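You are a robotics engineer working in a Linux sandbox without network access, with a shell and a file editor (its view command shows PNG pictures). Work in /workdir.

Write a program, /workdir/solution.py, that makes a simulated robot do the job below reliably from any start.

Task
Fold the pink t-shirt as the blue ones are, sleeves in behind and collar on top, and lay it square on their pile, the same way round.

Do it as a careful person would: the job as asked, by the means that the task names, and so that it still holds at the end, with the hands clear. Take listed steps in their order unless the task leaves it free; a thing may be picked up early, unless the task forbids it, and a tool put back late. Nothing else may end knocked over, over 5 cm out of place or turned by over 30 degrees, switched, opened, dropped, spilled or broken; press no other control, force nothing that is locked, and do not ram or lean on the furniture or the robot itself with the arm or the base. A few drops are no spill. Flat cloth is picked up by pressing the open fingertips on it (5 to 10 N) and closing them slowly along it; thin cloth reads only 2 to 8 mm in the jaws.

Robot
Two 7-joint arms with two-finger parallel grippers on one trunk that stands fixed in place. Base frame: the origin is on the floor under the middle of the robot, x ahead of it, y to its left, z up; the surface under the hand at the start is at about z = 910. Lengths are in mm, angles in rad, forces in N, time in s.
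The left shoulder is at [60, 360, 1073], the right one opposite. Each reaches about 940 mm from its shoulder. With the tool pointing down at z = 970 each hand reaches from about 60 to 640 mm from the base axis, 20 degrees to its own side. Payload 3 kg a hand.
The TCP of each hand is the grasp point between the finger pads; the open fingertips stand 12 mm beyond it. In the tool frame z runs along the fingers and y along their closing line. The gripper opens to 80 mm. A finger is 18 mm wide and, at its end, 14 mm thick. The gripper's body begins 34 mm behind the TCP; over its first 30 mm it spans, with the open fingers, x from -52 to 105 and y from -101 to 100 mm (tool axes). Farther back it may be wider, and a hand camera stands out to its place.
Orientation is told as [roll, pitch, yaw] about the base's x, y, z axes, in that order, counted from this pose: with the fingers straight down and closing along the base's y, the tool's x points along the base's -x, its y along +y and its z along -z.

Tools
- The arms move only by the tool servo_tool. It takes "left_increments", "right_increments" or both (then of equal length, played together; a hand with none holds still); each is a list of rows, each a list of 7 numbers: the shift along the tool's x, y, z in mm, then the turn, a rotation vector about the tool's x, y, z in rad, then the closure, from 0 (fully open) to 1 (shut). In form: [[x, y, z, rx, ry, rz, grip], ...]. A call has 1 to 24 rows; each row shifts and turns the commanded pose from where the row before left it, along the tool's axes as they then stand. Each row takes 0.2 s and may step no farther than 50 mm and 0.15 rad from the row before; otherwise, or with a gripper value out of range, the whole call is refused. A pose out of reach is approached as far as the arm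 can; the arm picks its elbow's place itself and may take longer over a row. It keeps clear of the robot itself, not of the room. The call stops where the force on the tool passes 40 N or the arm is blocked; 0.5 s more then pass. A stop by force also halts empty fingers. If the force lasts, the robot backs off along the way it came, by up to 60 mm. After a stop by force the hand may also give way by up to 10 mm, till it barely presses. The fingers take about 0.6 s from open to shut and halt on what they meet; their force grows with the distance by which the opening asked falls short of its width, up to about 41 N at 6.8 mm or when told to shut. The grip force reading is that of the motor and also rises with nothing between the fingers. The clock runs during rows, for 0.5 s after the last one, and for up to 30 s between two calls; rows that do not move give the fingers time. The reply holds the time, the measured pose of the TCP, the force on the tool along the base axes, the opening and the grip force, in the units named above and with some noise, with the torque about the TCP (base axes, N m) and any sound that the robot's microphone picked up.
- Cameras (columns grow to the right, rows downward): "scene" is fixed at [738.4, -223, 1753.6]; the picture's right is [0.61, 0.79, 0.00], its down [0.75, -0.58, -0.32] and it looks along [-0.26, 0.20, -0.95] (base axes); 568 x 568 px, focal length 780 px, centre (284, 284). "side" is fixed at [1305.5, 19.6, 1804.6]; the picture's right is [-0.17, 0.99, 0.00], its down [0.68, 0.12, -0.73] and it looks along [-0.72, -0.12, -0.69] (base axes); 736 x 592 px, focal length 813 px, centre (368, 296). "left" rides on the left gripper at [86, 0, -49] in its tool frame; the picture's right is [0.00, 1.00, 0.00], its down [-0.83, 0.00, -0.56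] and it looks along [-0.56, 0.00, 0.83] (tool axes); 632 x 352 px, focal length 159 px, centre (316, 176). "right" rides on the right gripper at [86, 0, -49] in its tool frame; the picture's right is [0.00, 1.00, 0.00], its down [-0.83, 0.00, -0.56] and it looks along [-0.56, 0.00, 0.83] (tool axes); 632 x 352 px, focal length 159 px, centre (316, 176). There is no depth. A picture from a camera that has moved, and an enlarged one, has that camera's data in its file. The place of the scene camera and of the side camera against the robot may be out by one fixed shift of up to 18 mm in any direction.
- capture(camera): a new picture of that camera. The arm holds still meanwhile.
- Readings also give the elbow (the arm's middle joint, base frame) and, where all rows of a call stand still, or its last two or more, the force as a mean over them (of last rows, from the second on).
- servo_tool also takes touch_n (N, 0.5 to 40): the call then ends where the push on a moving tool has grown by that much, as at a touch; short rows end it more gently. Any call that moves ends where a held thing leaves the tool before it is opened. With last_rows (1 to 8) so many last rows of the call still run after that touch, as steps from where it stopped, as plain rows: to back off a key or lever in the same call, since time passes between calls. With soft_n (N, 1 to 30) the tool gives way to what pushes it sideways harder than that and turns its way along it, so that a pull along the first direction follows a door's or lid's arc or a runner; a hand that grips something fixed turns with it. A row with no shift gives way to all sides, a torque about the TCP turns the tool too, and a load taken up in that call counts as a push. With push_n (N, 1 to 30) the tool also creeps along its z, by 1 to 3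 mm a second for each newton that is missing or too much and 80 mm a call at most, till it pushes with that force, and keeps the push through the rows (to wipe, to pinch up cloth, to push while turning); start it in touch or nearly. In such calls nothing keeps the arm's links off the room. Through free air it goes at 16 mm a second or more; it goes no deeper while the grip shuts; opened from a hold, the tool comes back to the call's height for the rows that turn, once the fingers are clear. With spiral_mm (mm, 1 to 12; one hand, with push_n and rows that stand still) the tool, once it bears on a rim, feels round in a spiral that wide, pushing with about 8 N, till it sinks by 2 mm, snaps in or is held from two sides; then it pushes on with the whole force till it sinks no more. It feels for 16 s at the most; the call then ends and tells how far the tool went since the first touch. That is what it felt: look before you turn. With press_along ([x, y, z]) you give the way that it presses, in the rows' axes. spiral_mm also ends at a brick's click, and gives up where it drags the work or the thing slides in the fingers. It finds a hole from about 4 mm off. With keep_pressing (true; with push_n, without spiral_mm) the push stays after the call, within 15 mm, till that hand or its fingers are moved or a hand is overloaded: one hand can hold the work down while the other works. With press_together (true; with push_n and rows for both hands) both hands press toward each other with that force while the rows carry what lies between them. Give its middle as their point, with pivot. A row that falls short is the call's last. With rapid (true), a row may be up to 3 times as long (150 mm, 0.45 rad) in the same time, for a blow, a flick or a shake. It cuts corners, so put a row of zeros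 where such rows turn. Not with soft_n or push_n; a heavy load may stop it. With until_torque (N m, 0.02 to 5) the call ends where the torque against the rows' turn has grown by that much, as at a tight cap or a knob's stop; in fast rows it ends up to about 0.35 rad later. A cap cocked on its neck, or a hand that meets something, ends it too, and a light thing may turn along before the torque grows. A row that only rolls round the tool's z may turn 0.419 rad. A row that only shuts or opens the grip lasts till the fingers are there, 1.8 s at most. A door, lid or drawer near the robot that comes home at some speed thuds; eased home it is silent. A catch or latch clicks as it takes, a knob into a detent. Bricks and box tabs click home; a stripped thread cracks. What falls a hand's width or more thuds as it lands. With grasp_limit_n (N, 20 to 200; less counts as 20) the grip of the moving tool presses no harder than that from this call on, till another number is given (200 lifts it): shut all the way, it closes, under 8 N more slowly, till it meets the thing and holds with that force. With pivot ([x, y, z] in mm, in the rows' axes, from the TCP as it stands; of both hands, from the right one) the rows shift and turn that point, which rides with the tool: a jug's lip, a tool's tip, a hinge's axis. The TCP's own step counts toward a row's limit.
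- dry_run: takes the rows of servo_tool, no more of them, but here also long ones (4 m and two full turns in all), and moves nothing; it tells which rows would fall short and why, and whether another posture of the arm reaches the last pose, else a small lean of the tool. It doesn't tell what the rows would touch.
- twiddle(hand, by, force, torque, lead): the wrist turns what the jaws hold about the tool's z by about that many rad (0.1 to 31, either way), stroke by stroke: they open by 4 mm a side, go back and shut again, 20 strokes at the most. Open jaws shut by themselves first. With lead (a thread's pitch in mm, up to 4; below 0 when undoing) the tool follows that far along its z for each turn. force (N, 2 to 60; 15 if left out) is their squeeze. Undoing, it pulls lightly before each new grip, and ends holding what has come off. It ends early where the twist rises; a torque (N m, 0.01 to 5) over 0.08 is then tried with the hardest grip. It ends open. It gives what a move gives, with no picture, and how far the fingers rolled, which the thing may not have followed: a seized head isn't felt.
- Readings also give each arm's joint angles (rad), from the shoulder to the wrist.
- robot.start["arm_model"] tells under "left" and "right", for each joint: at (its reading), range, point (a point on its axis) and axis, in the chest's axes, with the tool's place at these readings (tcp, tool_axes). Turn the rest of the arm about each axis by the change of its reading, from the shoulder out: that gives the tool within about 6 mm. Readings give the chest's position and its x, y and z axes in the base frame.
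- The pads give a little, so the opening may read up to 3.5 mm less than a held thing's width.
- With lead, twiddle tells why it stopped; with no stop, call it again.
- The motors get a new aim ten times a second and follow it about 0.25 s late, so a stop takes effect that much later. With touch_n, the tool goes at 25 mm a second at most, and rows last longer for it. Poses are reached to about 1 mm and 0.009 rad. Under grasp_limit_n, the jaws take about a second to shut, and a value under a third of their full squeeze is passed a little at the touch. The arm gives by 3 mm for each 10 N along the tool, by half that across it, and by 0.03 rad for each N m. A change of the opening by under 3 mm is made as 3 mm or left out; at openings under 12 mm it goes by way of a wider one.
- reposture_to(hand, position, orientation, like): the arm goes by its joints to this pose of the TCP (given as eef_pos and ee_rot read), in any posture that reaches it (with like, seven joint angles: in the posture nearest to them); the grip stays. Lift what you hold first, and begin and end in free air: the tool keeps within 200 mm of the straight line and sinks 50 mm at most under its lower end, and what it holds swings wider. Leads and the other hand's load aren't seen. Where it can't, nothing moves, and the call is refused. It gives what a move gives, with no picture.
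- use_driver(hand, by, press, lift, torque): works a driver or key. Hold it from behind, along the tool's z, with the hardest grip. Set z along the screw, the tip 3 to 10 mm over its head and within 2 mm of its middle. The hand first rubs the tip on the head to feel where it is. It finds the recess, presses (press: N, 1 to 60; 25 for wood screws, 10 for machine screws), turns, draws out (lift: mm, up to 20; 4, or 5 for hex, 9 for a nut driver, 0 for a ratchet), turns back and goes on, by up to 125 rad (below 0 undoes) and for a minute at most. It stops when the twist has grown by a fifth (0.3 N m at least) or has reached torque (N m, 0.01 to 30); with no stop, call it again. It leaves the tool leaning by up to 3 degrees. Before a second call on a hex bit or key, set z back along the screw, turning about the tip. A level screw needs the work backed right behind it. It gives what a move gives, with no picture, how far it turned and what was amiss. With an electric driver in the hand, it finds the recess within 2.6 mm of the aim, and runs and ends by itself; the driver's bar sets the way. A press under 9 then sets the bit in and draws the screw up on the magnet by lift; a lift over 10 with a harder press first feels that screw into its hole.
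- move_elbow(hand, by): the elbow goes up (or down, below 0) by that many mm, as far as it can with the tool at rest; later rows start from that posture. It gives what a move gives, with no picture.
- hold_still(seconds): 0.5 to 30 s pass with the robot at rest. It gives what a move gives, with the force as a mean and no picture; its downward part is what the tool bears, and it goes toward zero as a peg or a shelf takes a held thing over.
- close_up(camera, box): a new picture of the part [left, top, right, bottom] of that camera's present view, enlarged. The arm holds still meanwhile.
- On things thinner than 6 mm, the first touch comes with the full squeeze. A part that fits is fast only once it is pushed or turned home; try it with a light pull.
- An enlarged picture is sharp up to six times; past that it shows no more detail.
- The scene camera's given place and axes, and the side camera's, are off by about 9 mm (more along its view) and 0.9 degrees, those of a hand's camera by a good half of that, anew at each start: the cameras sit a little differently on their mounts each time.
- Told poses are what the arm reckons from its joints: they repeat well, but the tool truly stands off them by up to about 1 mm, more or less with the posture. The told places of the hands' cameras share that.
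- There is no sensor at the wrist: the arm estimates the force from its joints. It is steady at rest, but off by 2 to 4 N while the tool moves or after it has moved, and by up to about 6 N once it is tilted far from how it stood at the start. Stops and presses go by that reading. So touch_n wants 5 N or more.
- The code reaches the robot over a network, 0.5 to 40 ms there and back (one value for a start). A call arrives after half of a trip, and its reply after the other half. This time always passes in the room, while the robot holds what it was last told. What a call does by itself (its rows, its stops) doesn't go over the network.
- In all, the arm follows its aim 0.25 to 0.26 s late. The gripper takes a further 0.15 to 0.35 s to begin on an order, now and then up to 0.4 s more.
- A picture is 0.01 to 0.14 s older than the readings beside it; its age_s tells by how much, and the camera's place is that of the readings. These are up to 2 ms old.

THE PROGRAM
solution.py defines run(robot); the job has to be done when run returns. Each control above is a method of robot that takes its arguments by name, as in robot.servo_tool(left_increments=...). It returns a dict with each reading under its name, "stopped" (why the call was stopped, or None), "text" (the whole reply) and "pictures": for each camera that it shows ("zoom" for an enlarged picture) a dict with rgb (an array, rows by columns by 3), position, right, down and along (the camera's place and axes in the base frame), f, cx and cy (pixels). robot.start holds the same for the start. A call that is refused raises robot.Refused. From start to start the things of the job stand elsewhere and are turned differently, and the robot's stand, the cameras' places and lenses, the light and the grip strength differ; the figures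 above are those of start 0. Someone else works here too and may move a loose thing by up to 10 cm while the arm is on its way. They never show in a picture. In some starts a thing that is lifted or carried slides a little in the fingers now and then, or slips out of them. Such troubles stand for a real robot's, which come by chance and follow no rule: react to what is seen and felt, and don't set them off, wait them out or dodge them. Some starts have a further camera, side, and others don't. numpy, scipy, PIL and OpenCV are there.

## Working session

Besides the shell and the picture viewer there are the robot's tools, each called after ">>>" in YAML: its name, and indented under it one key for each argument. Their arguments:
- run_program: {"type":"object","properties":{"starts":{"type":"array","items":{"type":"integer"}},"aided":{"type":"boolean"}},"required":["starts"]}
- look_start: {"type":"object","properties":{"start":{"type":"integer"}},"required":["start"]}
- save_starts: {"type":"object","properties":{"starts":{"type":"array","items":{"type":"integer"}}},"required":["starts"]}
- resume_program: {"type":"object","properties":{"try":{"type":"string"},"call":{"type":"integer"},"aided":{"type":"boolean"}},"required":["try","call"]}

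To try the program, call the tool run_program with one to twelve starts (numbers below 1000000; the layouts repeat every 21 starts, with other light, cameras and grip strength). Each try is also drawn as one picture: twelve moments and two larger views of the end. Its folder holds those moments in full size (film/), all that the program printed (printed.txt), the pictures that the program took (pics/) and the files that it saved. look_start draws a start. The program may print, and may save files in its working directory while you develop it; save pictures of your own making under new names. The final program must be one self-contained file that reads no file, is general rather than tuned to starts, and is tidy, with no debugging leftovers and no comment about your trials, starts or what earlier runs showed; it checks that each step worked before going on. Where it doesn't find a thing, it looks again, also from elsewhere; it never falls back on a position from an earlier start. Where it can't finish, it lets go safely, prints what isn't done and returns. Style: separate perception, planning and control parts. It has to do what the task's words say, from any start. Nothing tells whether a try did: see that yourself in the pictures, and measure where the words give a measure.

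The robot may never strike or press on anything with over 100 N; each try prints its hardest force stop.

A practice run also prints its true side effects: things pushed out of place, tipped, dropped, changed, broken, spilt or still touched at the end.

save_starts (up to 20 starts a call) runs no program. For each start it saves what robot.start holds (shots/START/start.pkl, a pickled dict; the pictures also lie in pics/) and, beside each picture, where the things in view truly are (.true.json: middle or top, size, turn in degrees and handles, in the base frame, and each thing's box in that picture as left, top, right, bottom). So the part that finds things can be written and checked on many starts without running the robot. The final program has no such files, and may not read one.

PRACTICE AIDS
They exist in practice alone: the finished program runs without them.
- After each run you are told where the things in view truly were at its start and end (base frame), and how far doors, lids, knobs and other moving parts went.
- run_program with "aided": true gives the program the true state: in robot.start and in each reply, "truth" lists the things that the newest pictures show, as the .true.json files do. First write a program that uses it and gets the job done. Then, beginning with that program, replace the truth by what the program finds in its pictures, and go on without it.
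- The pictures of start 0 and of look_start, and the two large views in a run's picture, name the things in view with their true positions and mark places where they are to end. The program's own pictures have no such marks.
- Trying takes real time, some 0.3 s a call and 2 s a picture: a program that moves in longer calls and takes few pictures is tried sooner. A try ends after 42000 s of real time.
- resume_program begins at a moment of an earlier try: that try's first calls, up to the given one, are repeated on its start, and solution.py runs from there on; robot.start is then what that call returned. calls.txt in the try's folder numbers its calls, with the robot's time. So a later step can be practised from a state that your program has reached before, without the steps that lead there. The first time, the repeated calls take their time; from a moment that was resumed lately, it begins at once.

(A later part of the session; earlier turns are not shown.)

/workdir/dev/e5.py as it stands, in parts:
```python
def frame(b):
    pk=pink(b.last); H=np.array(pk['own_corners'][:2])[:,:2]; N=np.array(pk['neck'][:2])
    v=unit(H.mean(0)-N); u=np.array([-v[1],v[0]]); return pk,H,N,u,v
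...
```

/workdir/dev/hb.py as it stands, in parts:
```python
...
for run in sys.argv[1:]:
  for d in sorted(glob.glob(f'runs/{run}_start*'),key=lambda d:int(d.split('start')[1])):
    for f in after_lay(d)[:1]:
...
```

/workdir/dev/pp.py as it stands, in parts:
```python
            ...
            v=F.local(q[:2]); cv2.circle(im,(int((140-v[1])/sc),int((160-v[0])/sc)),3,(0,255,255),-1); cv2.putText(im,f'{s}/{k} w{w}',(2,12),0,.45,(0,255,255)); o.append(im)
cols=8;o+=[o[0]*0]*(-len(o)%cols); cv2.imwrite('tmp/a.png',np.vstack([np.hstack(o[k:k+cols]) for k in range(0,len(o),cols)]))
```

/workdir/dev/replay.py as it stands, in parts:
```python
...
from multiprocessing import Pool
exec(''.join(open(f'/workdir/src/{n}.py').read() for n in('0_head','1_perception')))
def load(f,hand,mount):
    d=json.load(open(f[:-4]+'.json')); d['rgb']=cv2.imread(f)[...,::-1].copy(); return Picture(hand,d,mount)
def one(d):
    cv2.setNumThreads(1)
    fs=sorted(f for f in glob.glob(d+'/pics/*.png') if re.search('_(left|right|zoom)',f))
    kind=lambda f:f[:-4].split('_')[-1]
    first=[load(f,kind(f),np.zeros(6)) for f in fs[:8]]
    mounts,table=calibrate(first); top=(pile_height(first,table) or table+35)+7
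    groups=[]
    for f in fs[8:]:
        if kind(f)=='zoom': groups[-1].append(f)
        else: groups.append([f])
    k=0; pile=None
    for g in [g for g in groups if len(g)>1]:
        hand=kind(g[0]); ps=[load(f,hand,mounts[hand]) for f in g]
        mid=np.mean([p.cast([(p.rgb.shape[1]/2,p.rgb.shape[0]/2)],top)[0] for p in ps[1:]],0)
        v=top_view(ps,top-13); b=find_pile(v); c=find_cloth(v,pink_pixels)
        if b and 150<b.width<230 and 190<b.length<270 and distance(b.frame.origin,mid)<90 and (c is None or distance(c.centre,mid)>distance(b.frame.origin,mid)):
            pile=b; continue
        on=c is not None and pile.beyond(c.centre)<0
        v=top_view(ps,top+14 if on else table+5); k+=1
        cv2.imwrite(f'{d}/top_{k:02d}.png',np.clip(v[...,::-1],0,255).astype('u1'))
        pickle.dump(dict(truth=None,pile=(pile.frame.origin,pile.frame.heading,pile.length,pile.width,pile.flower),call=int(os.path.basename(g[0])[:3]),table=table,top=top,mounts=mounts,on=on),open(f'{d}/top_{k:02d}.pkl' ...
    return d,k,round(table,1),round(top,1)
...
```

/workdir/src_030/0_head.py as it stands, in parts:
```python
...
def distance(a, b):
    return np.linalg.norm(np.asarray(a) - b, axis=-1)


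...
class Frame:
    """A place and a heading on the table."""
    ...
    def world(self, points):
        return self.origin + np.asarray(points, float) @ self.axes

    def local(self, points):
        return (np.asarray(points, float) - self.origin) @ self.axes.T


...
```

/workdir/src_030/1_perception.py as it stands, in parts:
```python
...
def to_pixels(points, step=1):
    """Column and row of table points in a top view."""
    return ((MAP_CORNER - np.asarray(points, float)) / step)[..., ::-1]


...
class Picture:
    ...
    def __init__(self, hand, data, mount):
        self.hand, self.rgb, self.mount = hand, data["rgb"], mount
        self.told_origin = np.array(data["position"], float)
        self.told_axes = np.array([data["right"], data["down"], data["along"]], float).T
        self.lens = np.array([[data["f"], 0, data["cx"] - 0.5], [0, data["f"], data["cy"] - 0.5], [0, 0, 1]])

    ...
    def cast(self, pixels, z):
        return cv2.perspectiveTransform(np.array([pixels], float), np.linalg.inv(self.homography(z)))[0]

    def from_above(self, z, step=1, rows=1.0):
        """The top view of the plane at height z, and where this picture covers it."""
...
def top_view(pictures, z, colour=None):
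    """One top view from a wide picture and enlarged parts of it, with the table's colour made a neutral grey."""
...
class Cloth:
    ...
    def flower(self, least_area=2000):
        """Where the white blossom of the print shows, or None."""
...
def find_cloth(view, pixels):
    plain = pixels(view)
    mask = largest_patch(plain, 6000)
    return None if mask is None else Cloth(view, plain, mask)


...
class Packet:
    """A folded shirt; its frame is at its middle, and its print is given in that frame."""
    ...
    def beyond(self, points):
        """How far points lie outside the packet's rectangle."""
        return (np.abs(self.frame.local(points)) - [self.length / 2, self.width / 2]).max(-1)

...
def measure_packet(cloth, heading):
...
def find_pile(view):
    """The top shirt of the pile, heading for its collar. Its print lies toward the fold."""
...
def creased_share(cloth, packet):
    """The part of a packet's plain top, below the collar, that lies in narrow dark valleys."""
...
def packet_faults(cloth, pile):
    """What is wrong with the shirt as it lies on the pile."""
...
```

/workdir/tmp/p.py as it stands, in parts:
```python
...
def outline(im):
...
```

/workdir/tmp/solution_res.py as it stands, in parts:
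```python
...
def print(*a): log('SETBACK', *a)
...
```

```bash
cd /workdir && python3 - <<'EOF'
s=open('dev/replay.py').read()
s=s.replace("""        mid=np.mean([p.cast([(p.rgb.shape[1]/2,p.rgb.shape[0]/2)],top)[0] for p in ps[1:]],0)
        v=top_view(ps,top-13); b=find_pile(v); c=find_cloth(v,pink_pixels)
        if b and 150<b.width<230 and 190<b.length<270 and distance(b.frame.origin,mid)<90 and (c is None or distance(c.centre,mid)>distance(b.frame.origin,mid)):
            pile=b; continue
""","""        v=top_view(ps,top-13); c=find_cloth(v,pink_pixels)
        cover=np.any([p.from_above(top-13)[1] for p in ps[1:]],0)
        if pile is None or c is None or cover[c.mask>0].mean()<0.97:
            pile=find_pile(v) or pile; continue
""").replace('Pool(6)','Pool(2)')
open('dev/replay.py','w').write(s)
EOF
timeout 570 python3 dev/replay.py 030
```

```text
runs/030_start76 19 910.0 953.0
runs/030_start77 10 908.1 952.1
runs/030_start78 11 909.6 952.6
runs/030_start79 25 909.2 951.2
runs/030_start80 10 912.1 955.1
runs/030_start81 10 908.2 951.2
runs/030_start82 12 910.0 954.0
runs/030_start83 9 912.4 954.4
runs/030_start84 42 913.3 951.3
runs/030_start85 10 909.5 951.5
runs/030_start86 34 908.5 952.5
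runs/030_start87 23 908.8 951.8
```

```bash
cd /workdir && cat > dev/uend.py <<'EOF'
"""uend.py RUN COLS SCALE: last top view of unaided runs in the true pile's frame; measures. TRUE pile ends in dev/true_RUN.py"""
import sys,pickle,glob
exec(''.join(open(f'src/{n}.py').read() for n in('0_head','1_perception')))
run,cols,sc=sys.argv[1],int(sys.argv[2]),float(sys.argv[3]); o=[]
TRUE=eval(open(f'dev/true_{run}.py').read())
for s,(x,y,yaw) in TRUE.items():
    if sys.argv[4:] and str(s) not in sys.argv[4:]: continue
    f=sorted(glob.glob(f'runs/{run}_start{s}/top_*.png'))[-1]; p=pickle.load(open(f[:-4]+'.pkl','rb'))
    F=Frame(np.array([x,y],float),np.radians(yaw+90)); im=cv2.imread(f)
    U,V=np.meshgrid(np.arange(150,-150,-sc),np.arange(160,-160,-sc)); P=to_pixels(F.world(np.dstack([V,U]))).astype('f4')
    w=cv2.remap(im,P[...,0],P[...,1],1); px=lambda v,u:(int((150-u)/sc),int((160-v)/sc))
    for a in(1,-1):
        for b in(1,-1):
            X,Y=px(114.5*a,94.5*b); cv2.line(w,(X,Y),(X+15*b,Y),(0,255,0),1); cv2.line(w,(X,Y),(X,Y+15*a),(0,255,0),1)
    cv2.putText(w,f's{s}',(2,14),0,.5,(0,255,255)); o.append(w)
    c=find_cloth(im[...,::-1].astype('f4'),pink_pixels); k=measure_packet(c,F.heading); L=F.local(c.outline)
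    B=Packet(Frame(*p['pile'][:2]),*p['pile'][2:4],np.array(p['pile'][4]))
    print(s,f'{k.length:.0f}x{k.width:.0f} (pile seen {B.length:.0f}x{B.width:.0f}) off',F.local(k.frame.origin).round().astype(int),f'{np.degrees(k.frame.heading-F.heading):.0f}deg',
      'edges far/near/left/right',np.int_(np.round([L[:,0].max()-114.5,-L[:,0].min()-114.5,L[:,1].max()-94.5,-L[:,1].min()-94.5])),f'out {k.beyond(c.outline).max():.0f} fill {c.area/k.length/k.width:.2f} cr {creased_share(c,k):.3f}',[x[:14] for x in packet_faults(c,B)])
o+=[o[0]*0]*(-len(o)%cols); cv2.imwrite('tmp/a.png',np.vstack([np.hstack(o[k:k+cols]) for k in range(0,len(o),cols)]))
EOF
echo "{76:(512,101,-83),77:(416,215,-89),78:(454,205,-85),79:(459,306,-91),80:(452,255,-92),81:(535,206,-87),82:(458,195,-88),83:(477,104,-90),84:(476,90,-91),85:(424,202,-96),86:(419,167,-88),87:(449,197,-88)}" > dev/true_030.py; python3 dev/uend.py 030 4 0.8
```

```text
76 228x188 (pile seen 224x180) off [ 0 -3] -1deg edges far/near/left/right [0 0 0 7] out 4 fill 0.95 cr 0.002 []
77 248x203 (pile seen 228x180) off [-5 -1] 1deg edges far/near/left/right [ 5 15 13 12] out 6 fill 0.93 cr 0.006 []
78 235x190 (pile seen 226x180) off [1 1] -2deg edges far/near/left/right [4 2 3 6] out 5 fill 0.95 cr 0.001 []
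79 231x194 (pile seen 226x180) off [-3  0] -3deg edges far/near/left/right [0 5 4 9] out 5 fill 0.94 cr 0.002 []
80 239x200 (pile seen 225x179) off [-6 -2] 1deg edges far/near/left/right [ 0 11  5 10] out 2 fill 0.92 cr 0.010 []
81 235x192 (pile seen 224x180) off [-5  2] -2deg edges far/near/left/right [-3  8 10  4] out 5 fill 0.94 cr 0.002 []
82 240x188 (pile seen 226x180) off [-4 -4] -1deg edges far/near/left/right [3 8 2 9] out 6 fill 0.95 cr 0.002 []
83 229x179 (pile seen 224x180) off [-16  -4] -3deg edges far/near/left/right [-17  16  -3   4] out 9 fill 0.95 cr 0.005 []
84 233x183 (pile seen 217x174) off [14 -4] 3deg edges far/near/left/right [ 14 -13  -2   9] out 3 fill 0.94 cr 0.001 []
85 236x194 (pile seen 226x180) off [ 5 -9] -1deg edges far/near/left/right [ 9  0 -1 14] out 3 fill 0.93 cr 0.005 []
86 233x192 (pile seen 227x180) off [ 9 -2] -4deg edges far/near/left/right [13 -5  1 11] out 4 fill 0.95 cr 0.000 []
87 243x201 (pile seen 225x181) off [1 2] -2deg edges far/near/left/right [ 6  8 11  9] out 4 fill 0.92 cr 0.000 []
```

View /workdir/tmp/a.png

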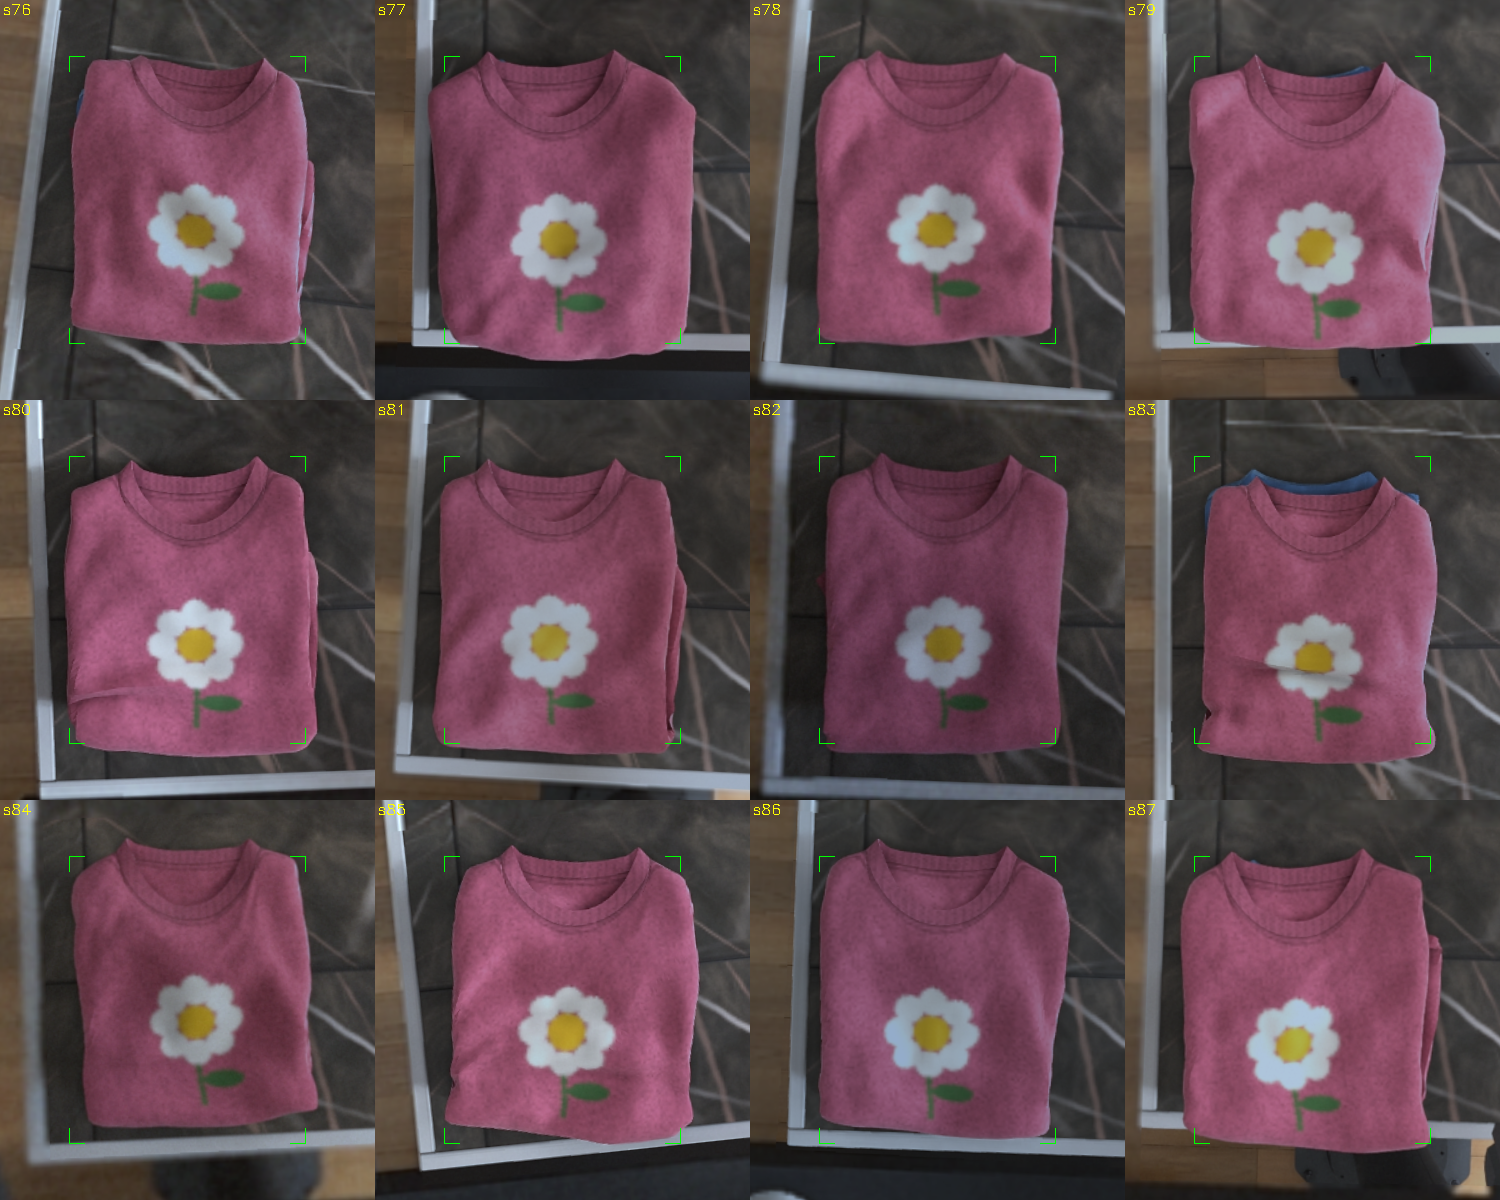

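```bash
cd /workdir; cat dev/seq.py; python3 dev/seq.py 2>&1 | tail -2; ls runs/030_start76/top_*.png | wc -l
```

```text
"""seq.py W COLS SIZE files...  (crops of top views around the pink cloth, heading-up optional)"""
import sys,cv2,numpy as np,pickle,glob
def crop(f,size):
    im=cv2.imread(f); a=im.astype(int); m=((a[...,2]-a[...,1]>35)&(a[...,0]>a[...,1]+5)).astype('u1')
    n,l,st,c=cv2.connectedComponentsWithStats(m); k=1+np.argmax(st[1:,4]) if n>1 else 0
    cx,cy=st[k,0]+st[k,2]//2,st[k,1]+st[k,3]//2
    try:
        for t in pickle.load(open(f[:-4]+'.pkl','rb'))['truth'] or []:
            if 'pink' in t['name']:
                for nm,q in zip(['H','H','S','S','N'],t['own_corners']+[t['neck']]):
                    u=(int(600-q[1]),int(1150-q[0])); cv2.circle(im,u,3,(0,255,0),-1); cv2.putText(im,nm,u,0,.6,(0,255,255))
    except FileNotFoundError: pass
    return cv2.getRectSubPix(im,(size,size),(float(cx),float(cy)))
if __name__=='__main__':
    w,cols,size=map(int,sys.argv[1:4]); ims=[]
    for f in sys.argv[4:]:
        im=cv2.resize(crop(f,size),(w,w),interpolation=cv2.INTER_AREA) if f!='-' else np.zeros((w,w,3),'u1')
        cv2.putText(im,f.replace('runs/','').replace('top_','').replace('start','s')[:-4],(2,12),0,.42,(0,255,255),1); ims.append(im)
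    ims+=[ims[0]*0]*(-len(ims)%cols)
    cv2.imwrite('tmp/a.png',np.vstack([np.hstack(ims[k:k+cols]) for k in range(0,len(ims),cols)]))
    ^^^^^^^^^^^
ValueError: not enough values to unpack (expected 3, got 0)
19
```

```bash
cd /workdir && python3 dev/seq.py 190 10 620 runs/030_start76/top_*.png - runs/030_start79/top_*.png - - - - - runs/030_start87/top_*.png
```

```text
(no output)
```

View /workdir/tmp/a.png

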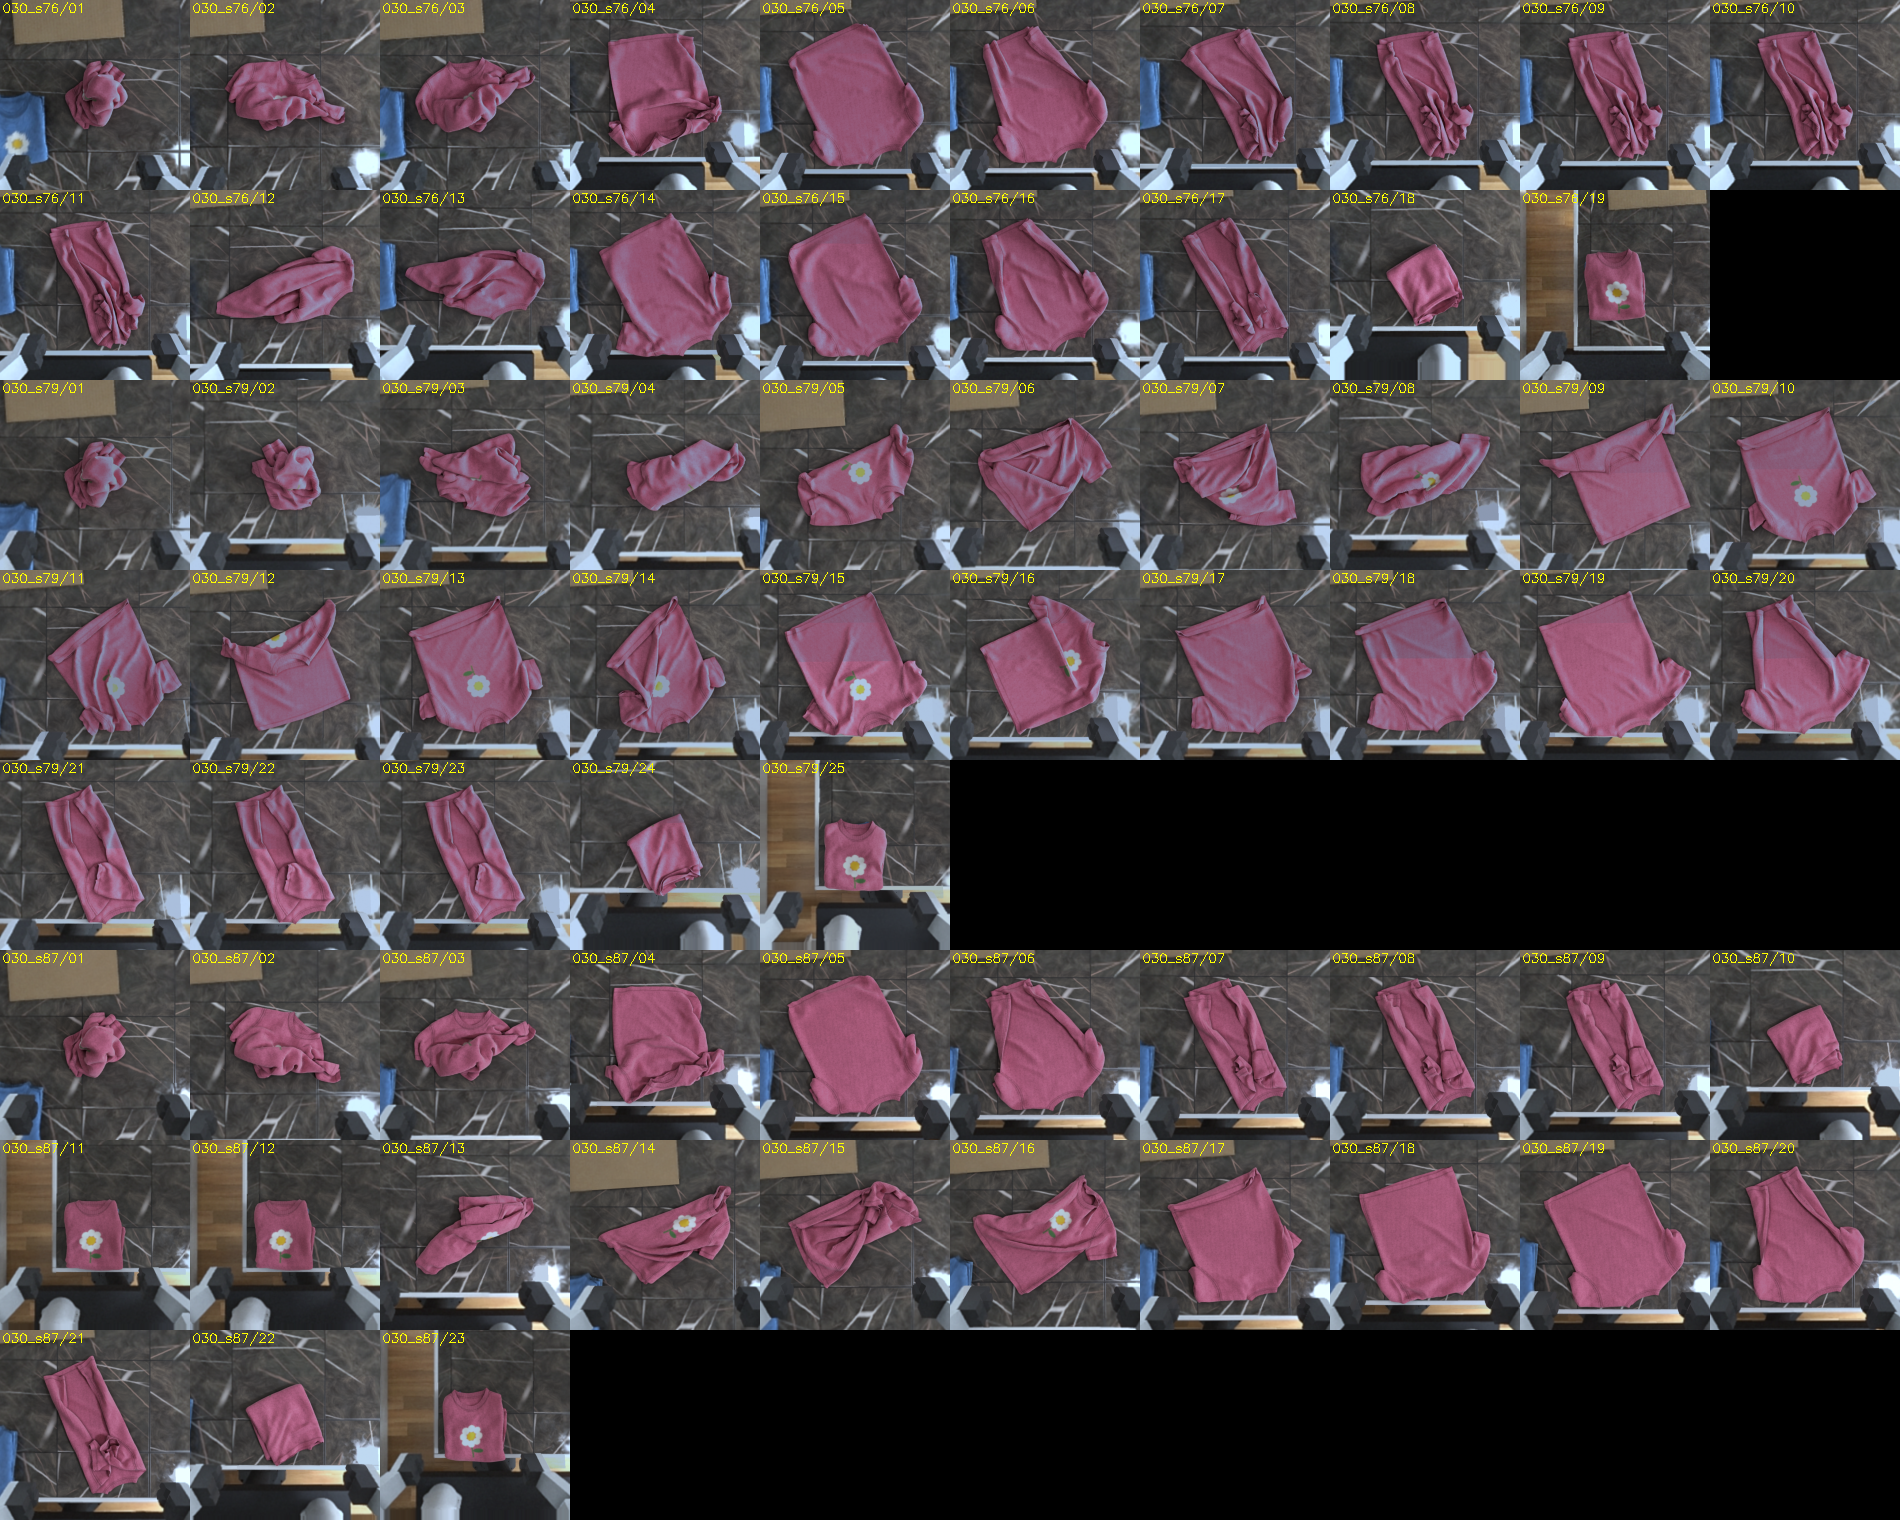

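```bash
cd /workdir && python3 dev/seq.py 190 10 620 runs/030_start84/top_*.png - - - - - - - - runs/030_start86/top_*.png
```

```text
(no output)
```

View /workdir/tmp/a.png

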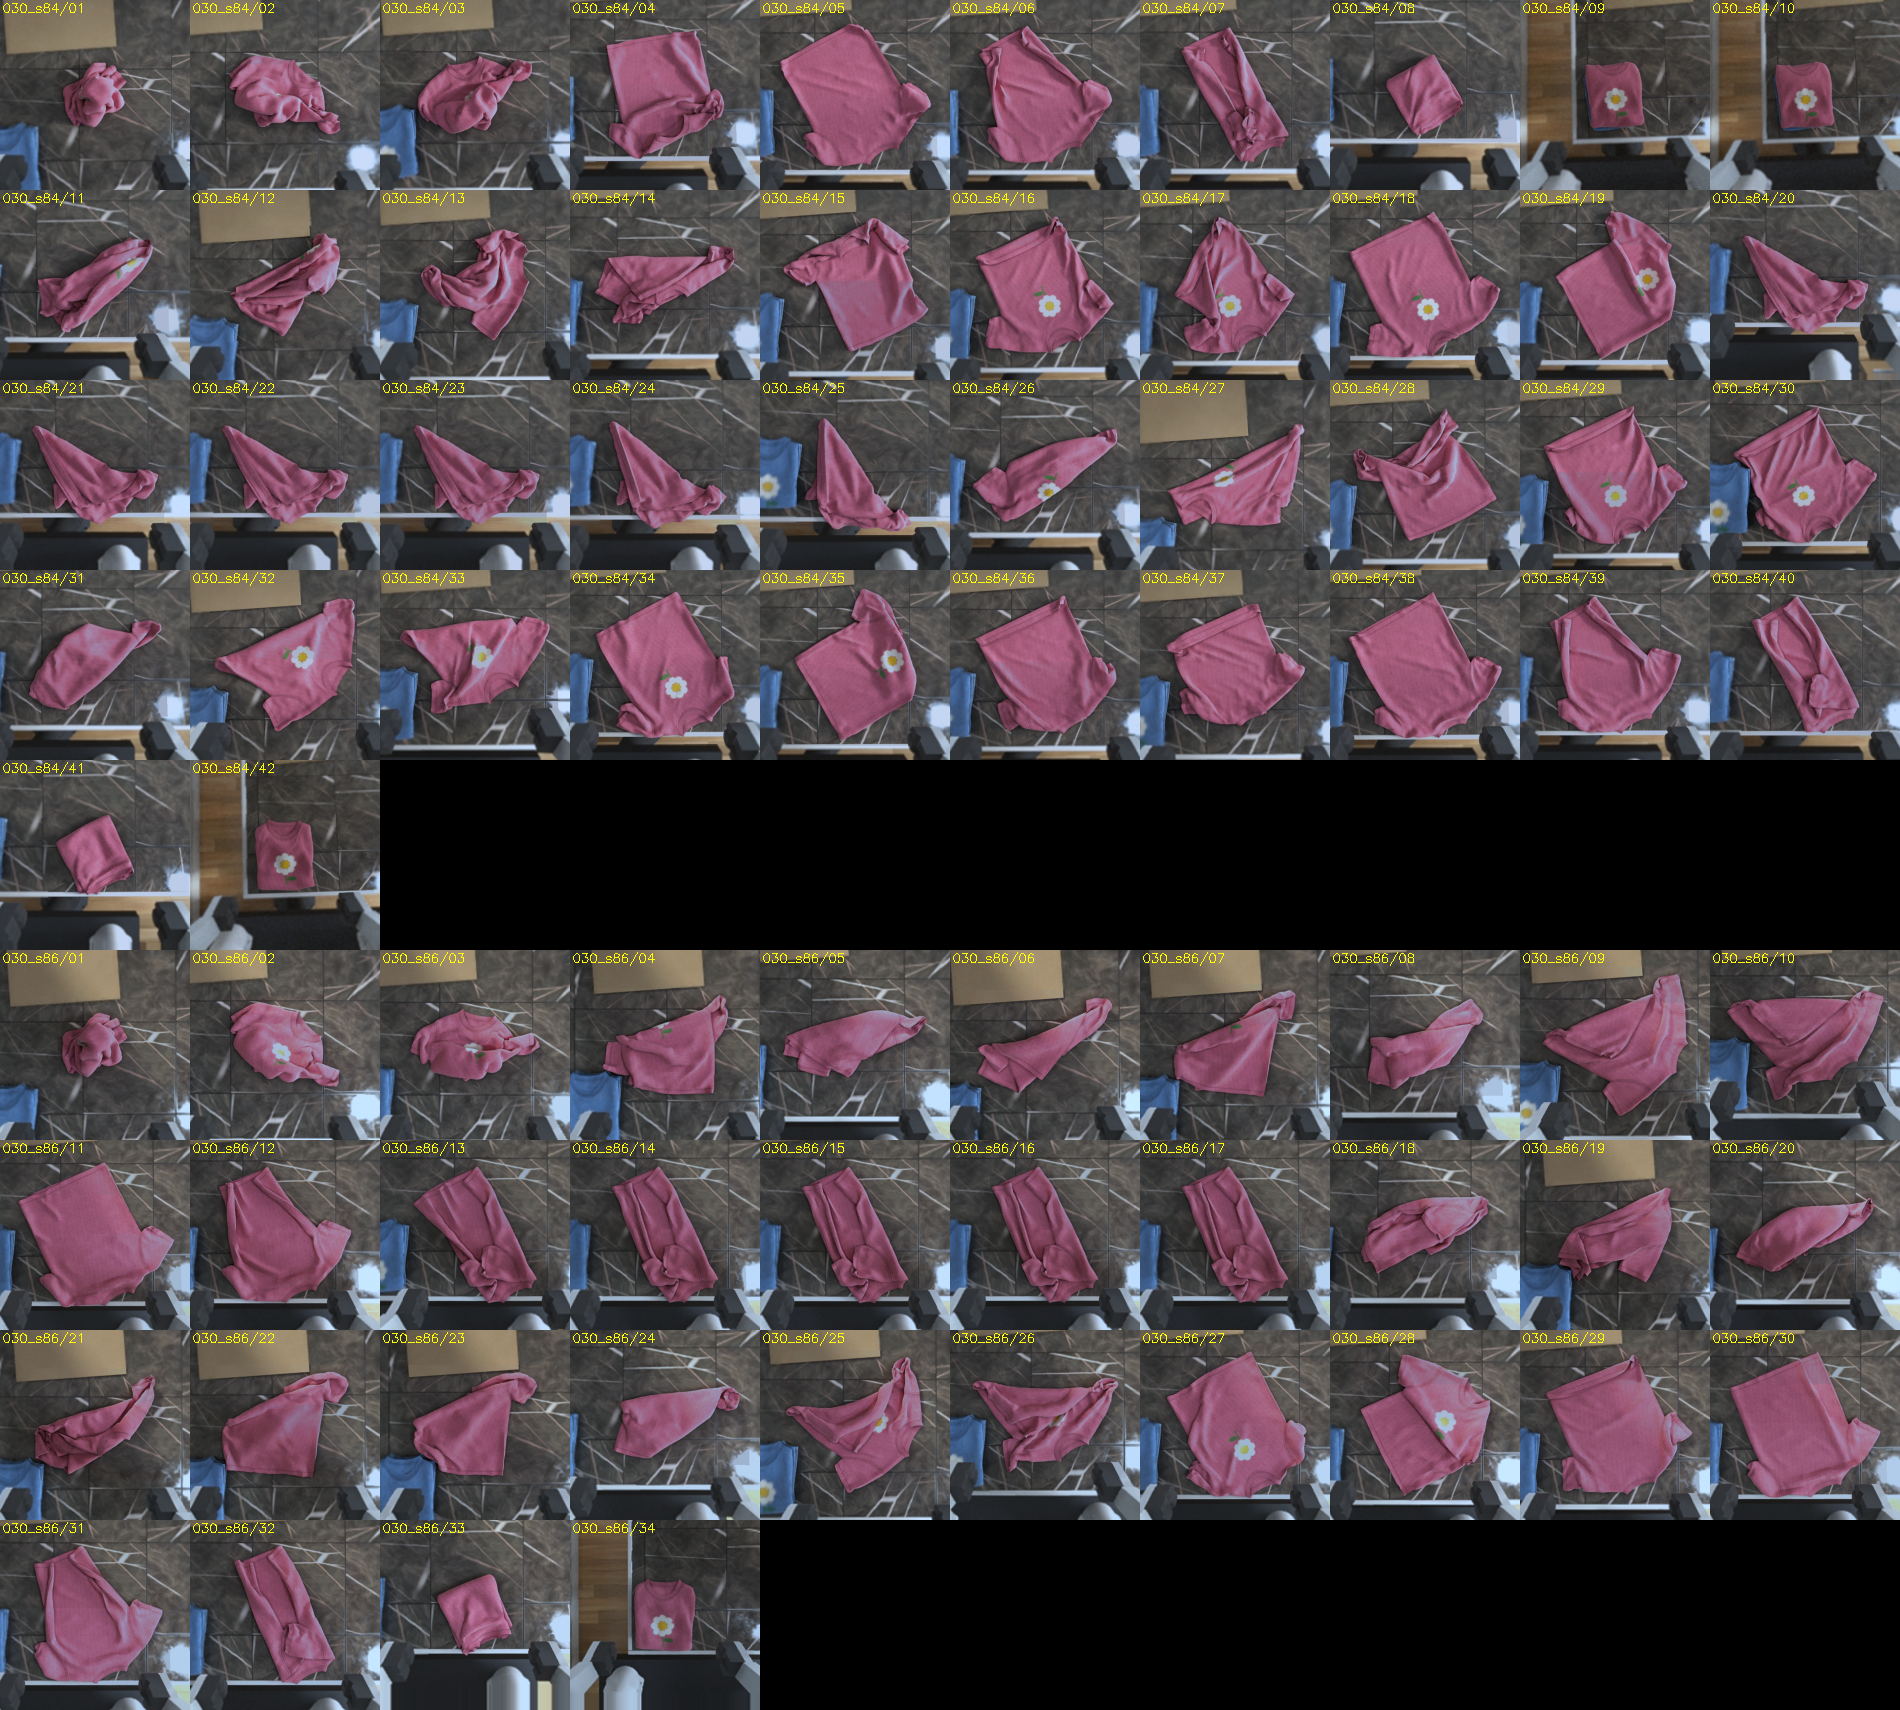

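```bash
cd /workdir && cat > dev/upk.py <<'EOF'
"""upk.py RUN: each table packet (collar up, mirrored) above its lay-down, unaided runs"""
import sys,pickle,glob
exec(''.join(open(f'src/{n}.py').read() for n in('0_head','1_perception')))
run=sys.argv[1]; o=[]; sc=1.25
def cut(im,F,flip=1):
    U,V=np.meshgrid(np.arange(135,-135,-sc)*flip,np.arange(145,-145,-sc)); P=to_pixels(F.world(np.dstack([V,U]))).astype('f4'); return cv2.remap(im,P[...,0],P[...,1],1)
for d in sorted(glob.glob(f'runs/{run}_start*'),key=lambda d:int(d.split('start')[1])):
    fs=sorted(glob.glob(d+'/top_*.png')); ps=[pickle.load(open(f[:-4]+'.pkl','rb')) for f in fs]
    for k in range(1,len(fs)):
        if ps[k]['on'] and not ps[k-1]['on']:
            a,b=cv2.imread(fs[k-1]),cv2.imread(fs[k]); p=ps[k]; B=Packet(Frame(*p['pile'][:2]),*p['pile'][2:4],np.array(p['pile'][4]))
            c=find_cloth(a[...,::-1].astype('f4'),pink_pixels); box=cv2.minAreaRect(c.outline.astype('f4')); h=np.radians(box[2]); h=(h-0.42+np.pi/4)%(np.pi/2)-np.pi/4+0.42
            t=measure_packet(c,h); e=find_cloth(b[...,::-1].astype('f4'),pink_pixels); m=measure_packet(e,B.frame.heading)
            w=np.vstack([cut(a,Frame(t.frame.origin,t.frame.heading+np.pi),-1),cut(b,B.frame)]); nm=d.split('start')[1]+f'/{k+1}'
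            cv2.putText(w,nm,(2,12),0,.45,(0,255,255)); o.append(w); L=B.frame.local(e.outline)
            print(nm,f'table {t.length:.0f}x{t.width:.0f} -> {m.length:.0f}x{m.width:.0f} far {L[:,0].max()-B.length/2:.0f} near {-L[:,0].min()-B.length/2:.0f} flower',None if m.flower is None else np.int_(m.flower-[m.length/2,0]),'pile fl',np.int_(B.flower-[B.length/2,0]),[x[:14] for x in packet_faults(e,B)])
cols=7; o+=[o[0]*0]*(-len(o)%cols); cv2.imwrite('tmp/a.png',np.vstack([np.hstack(o[k:k+cols]) for k in range(0,len(o),cols)]))
EOF
python3 dev/upk.py 030
```

```text
76/19 table 220x195 -> 228x188 far -1 near 6 flower [-137   -3] pile fl [-157    0] []
77/10 table 225x191 -> 248x203 far 2 near 18 flower [-150    3] pile fl [-161    0] []
78/11 table 224x192 -> 235x190 far 5 near 4 flower [-141    0] pile fl [-160    1] []
79/25 table 229x191 -> 231x194 far -4 near 12 flower [-150   -2] pile fl [-160    0] []
80/10 table 222x188 -> 239x200 far -4 near 19 flower [-149   -3] pile fl [-159    0] []
81/10 table 227x195 -> 235x192 far -0 near 11 flower [-145    7] pile fl [-157    0] []
82/12 table 229x190 -> 240x188 far 5 near 11 flower [-150    0] pile fl [-159    0] []
83/9 table 224x186 -> 229x179 far -13 near 17 flower [-144    0] pile fl [-158    0] []
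84/9 table 216x193 -> 216x174 far 7 near -3 flower [-121   -1] pile fl [-150    0] ['its collar is ']
84/42 table 221x196 -> 232x183 far 7 near 8 flower [-146    0] pile fl [-151    0] []
85/10 table 215x197 -> 236x194 far 3 near 8 flower [-148    4] pile fl [-160    0] []
86/34 table 221x190 -> 233x192 far 7 near 3 flower [-151    5] pile fl [-161    0] []
87/11 table 227x188 -> 232x186 far 1 near 3 flower [-133   11] pile fl [-160    0] ['its collar is ']
87/23 table 226x201 -> 243x202 far -2 near 20 flower [-157   11] pile fl [-159    0] []
```

View /workdir/tmp/a.png

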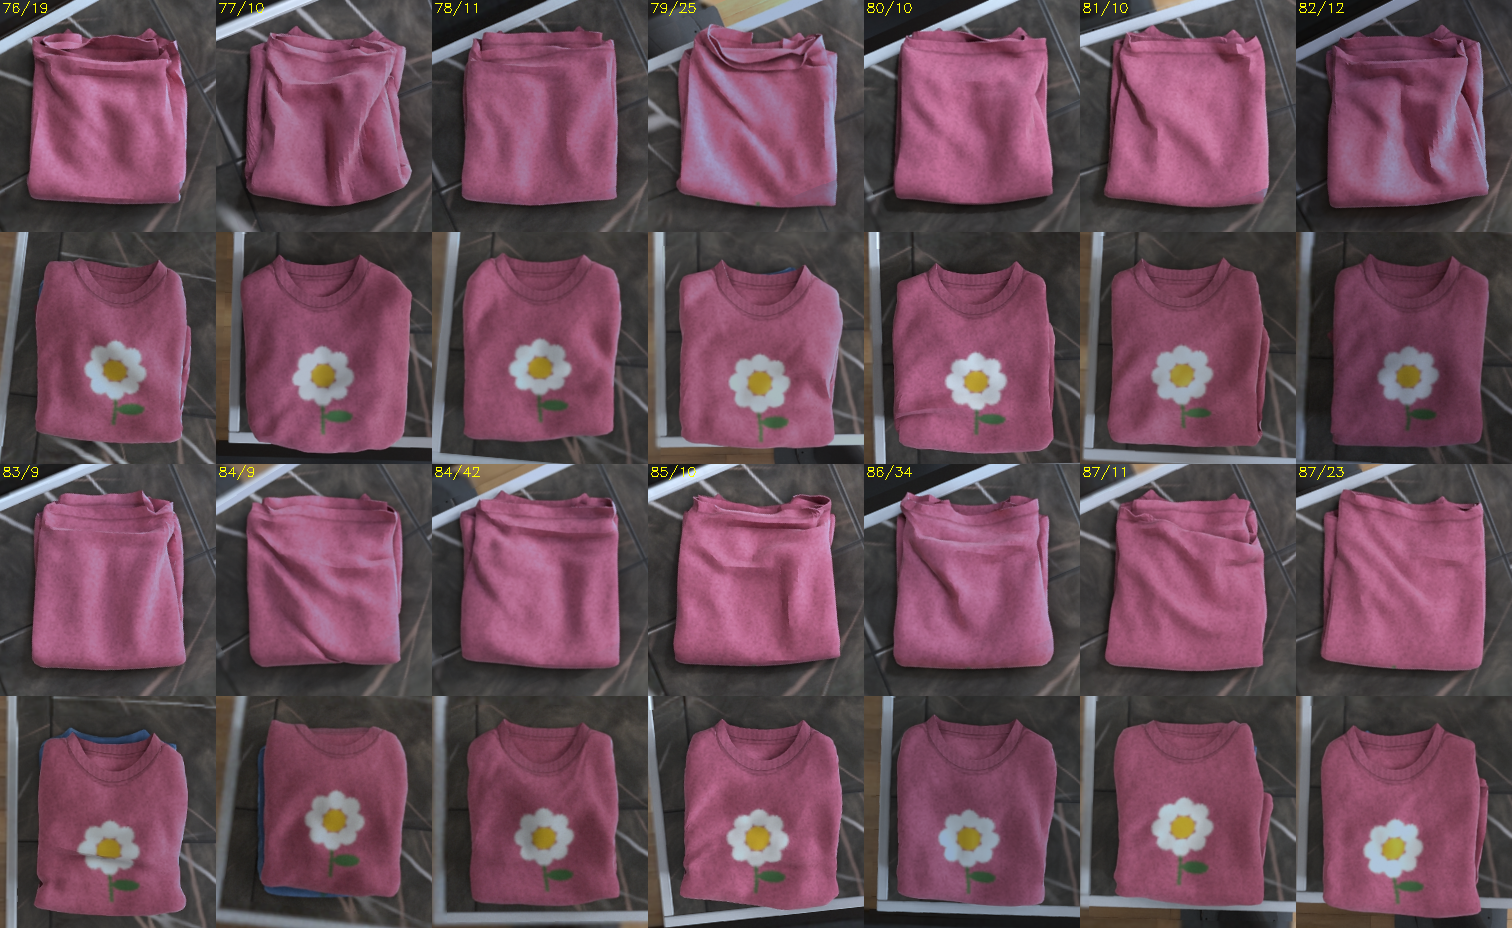

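```bash
cd /workdir && cat > dev/hangs.py <<'EOF'
"""collect, for each lay-down, the two hand pictures of the hanging packet and the outcome -> tmp/hangs.pkl"""
import sys,pickle,glob,json,os,re
exec(''.join(open(f'src/{n}.py').read() for n in('0_head','1_perception')))
R=[]
for run in sys.argv[1:]:
  for d in sorted(glob.glob(f'runs/{run}_start*'),key=lambda d:int(d.split('start')[1])):
    fs=sorted(glob.glob(d+'/top_*.png')); ps=[pickle.load(open(f[:-4]+'.pkl','rb')) for f in fs]
    pics=sorted(f for f in glob.glob(d+'/pics/*.png') if re.search('_(left|right|zoom)',f))
    J=[json.load(open(f[:-4]+'.json')) for f in pics]
    pairs=[i for i in range(8,len(pics)-1) if pics[i].endswith('left.png') and pics[i+1].endswith('right.png') and 1150<J[i]['position'][2]<1290 and abs(J[i]['position'][2]-J[i+1]['position'][2])<15 and distance(J[i]['position'],J[i+1]['position'])<450]
    lays=[]
    for k in range(1,len(fs)):
        p=ps[k]; B=Packet(Frame(*p['pile'][:2]),*p['pile'][2:4],np.array(p['pile'][4]) if len(p['pile'])>4 else np.array([-48.,0]))
        on=p.get('on')
        if on is None:
            t=[t for t in p['truth'] if 'pink' in t['name']]; on=bool(t) and B.beyond(np.array(t[0]['centre'][:2]))<0; p['on']=on
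        if on and not ps[k-1].get('on'): lays.append((k,B))
    if len(lays)!=len(pairs): print(d,'mismatch',len(lays),len(pairs)); continue
    for (k,B),i in zip(lays,pairs):
        e=find_cloth(cv2.imread(fs[k])[...,::-1].astype('f4'),pink_pixels); m=measure_packet(e,B.frame.heading); L=B.frame.local(e.outline); fl=e.flower()
        R.append(dict(name=d[5:].replace('_start','s')+f'/{k+1}',pics=pics[i:i+2],top=ps[k]['top'],mounts=ps[k].get('mounts'),pile=(B.frame.origin,B.frame.heading,B.length,B.width,B.flower),file=fs[k],before=fs[k-1],
          far=L[:,0].max()-B.length/2,near=-L[:,0].min()-B.length/2,flower=None if fl is None else B.frame.local(fl)-[B.length/2,0]))
pickle.dump(R,open('tmp/hangs.pkl','wb')); print(len(R))
EOF
python3 dev/hangs.py 030 026 021 && python3 - <<'EOF'
import pickle,cv2,numpy as np
R=pickle.load(open('/workdir/tmp/hangs.pkl','rb')); o=[]
for r in R:
    if r['name'] in('030s83/9','030s84/9','030s87/11','030s80/10','030s78/11','030s87/23'):
        w=np.hstack([cv2.imread('/workdir/'+f) for f in r['pics']]); w=cv2.resize(w,(900,int(900*w.shape[0]/w.shape[1]))); cv2.putText(w,r['name']+f" fl {r['flower'][0]:.0f}",(2,14),0,.5,(0,255,255)); o.append(cv2.resize(w,(900,300)))
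cv2.imwrite('/workdir/tmp/a.png',np.vstack([np.hstack(o[k:k+2]) for k in range(0,6,2)]))
EOF
```

```text
runs/030_start79 mismatch 1 0
runs/030_start81 mismatch 1 0
runs/026_start73 mismatch 2 1
runs/026_start74 mismatch 2 1
runs/021_start52 mismatch 1 0
runs/021_start53 mismatch 1 0
runs/021_start58 mismatch 1 0
runs/021_start60 mismatch 1 0
32
```

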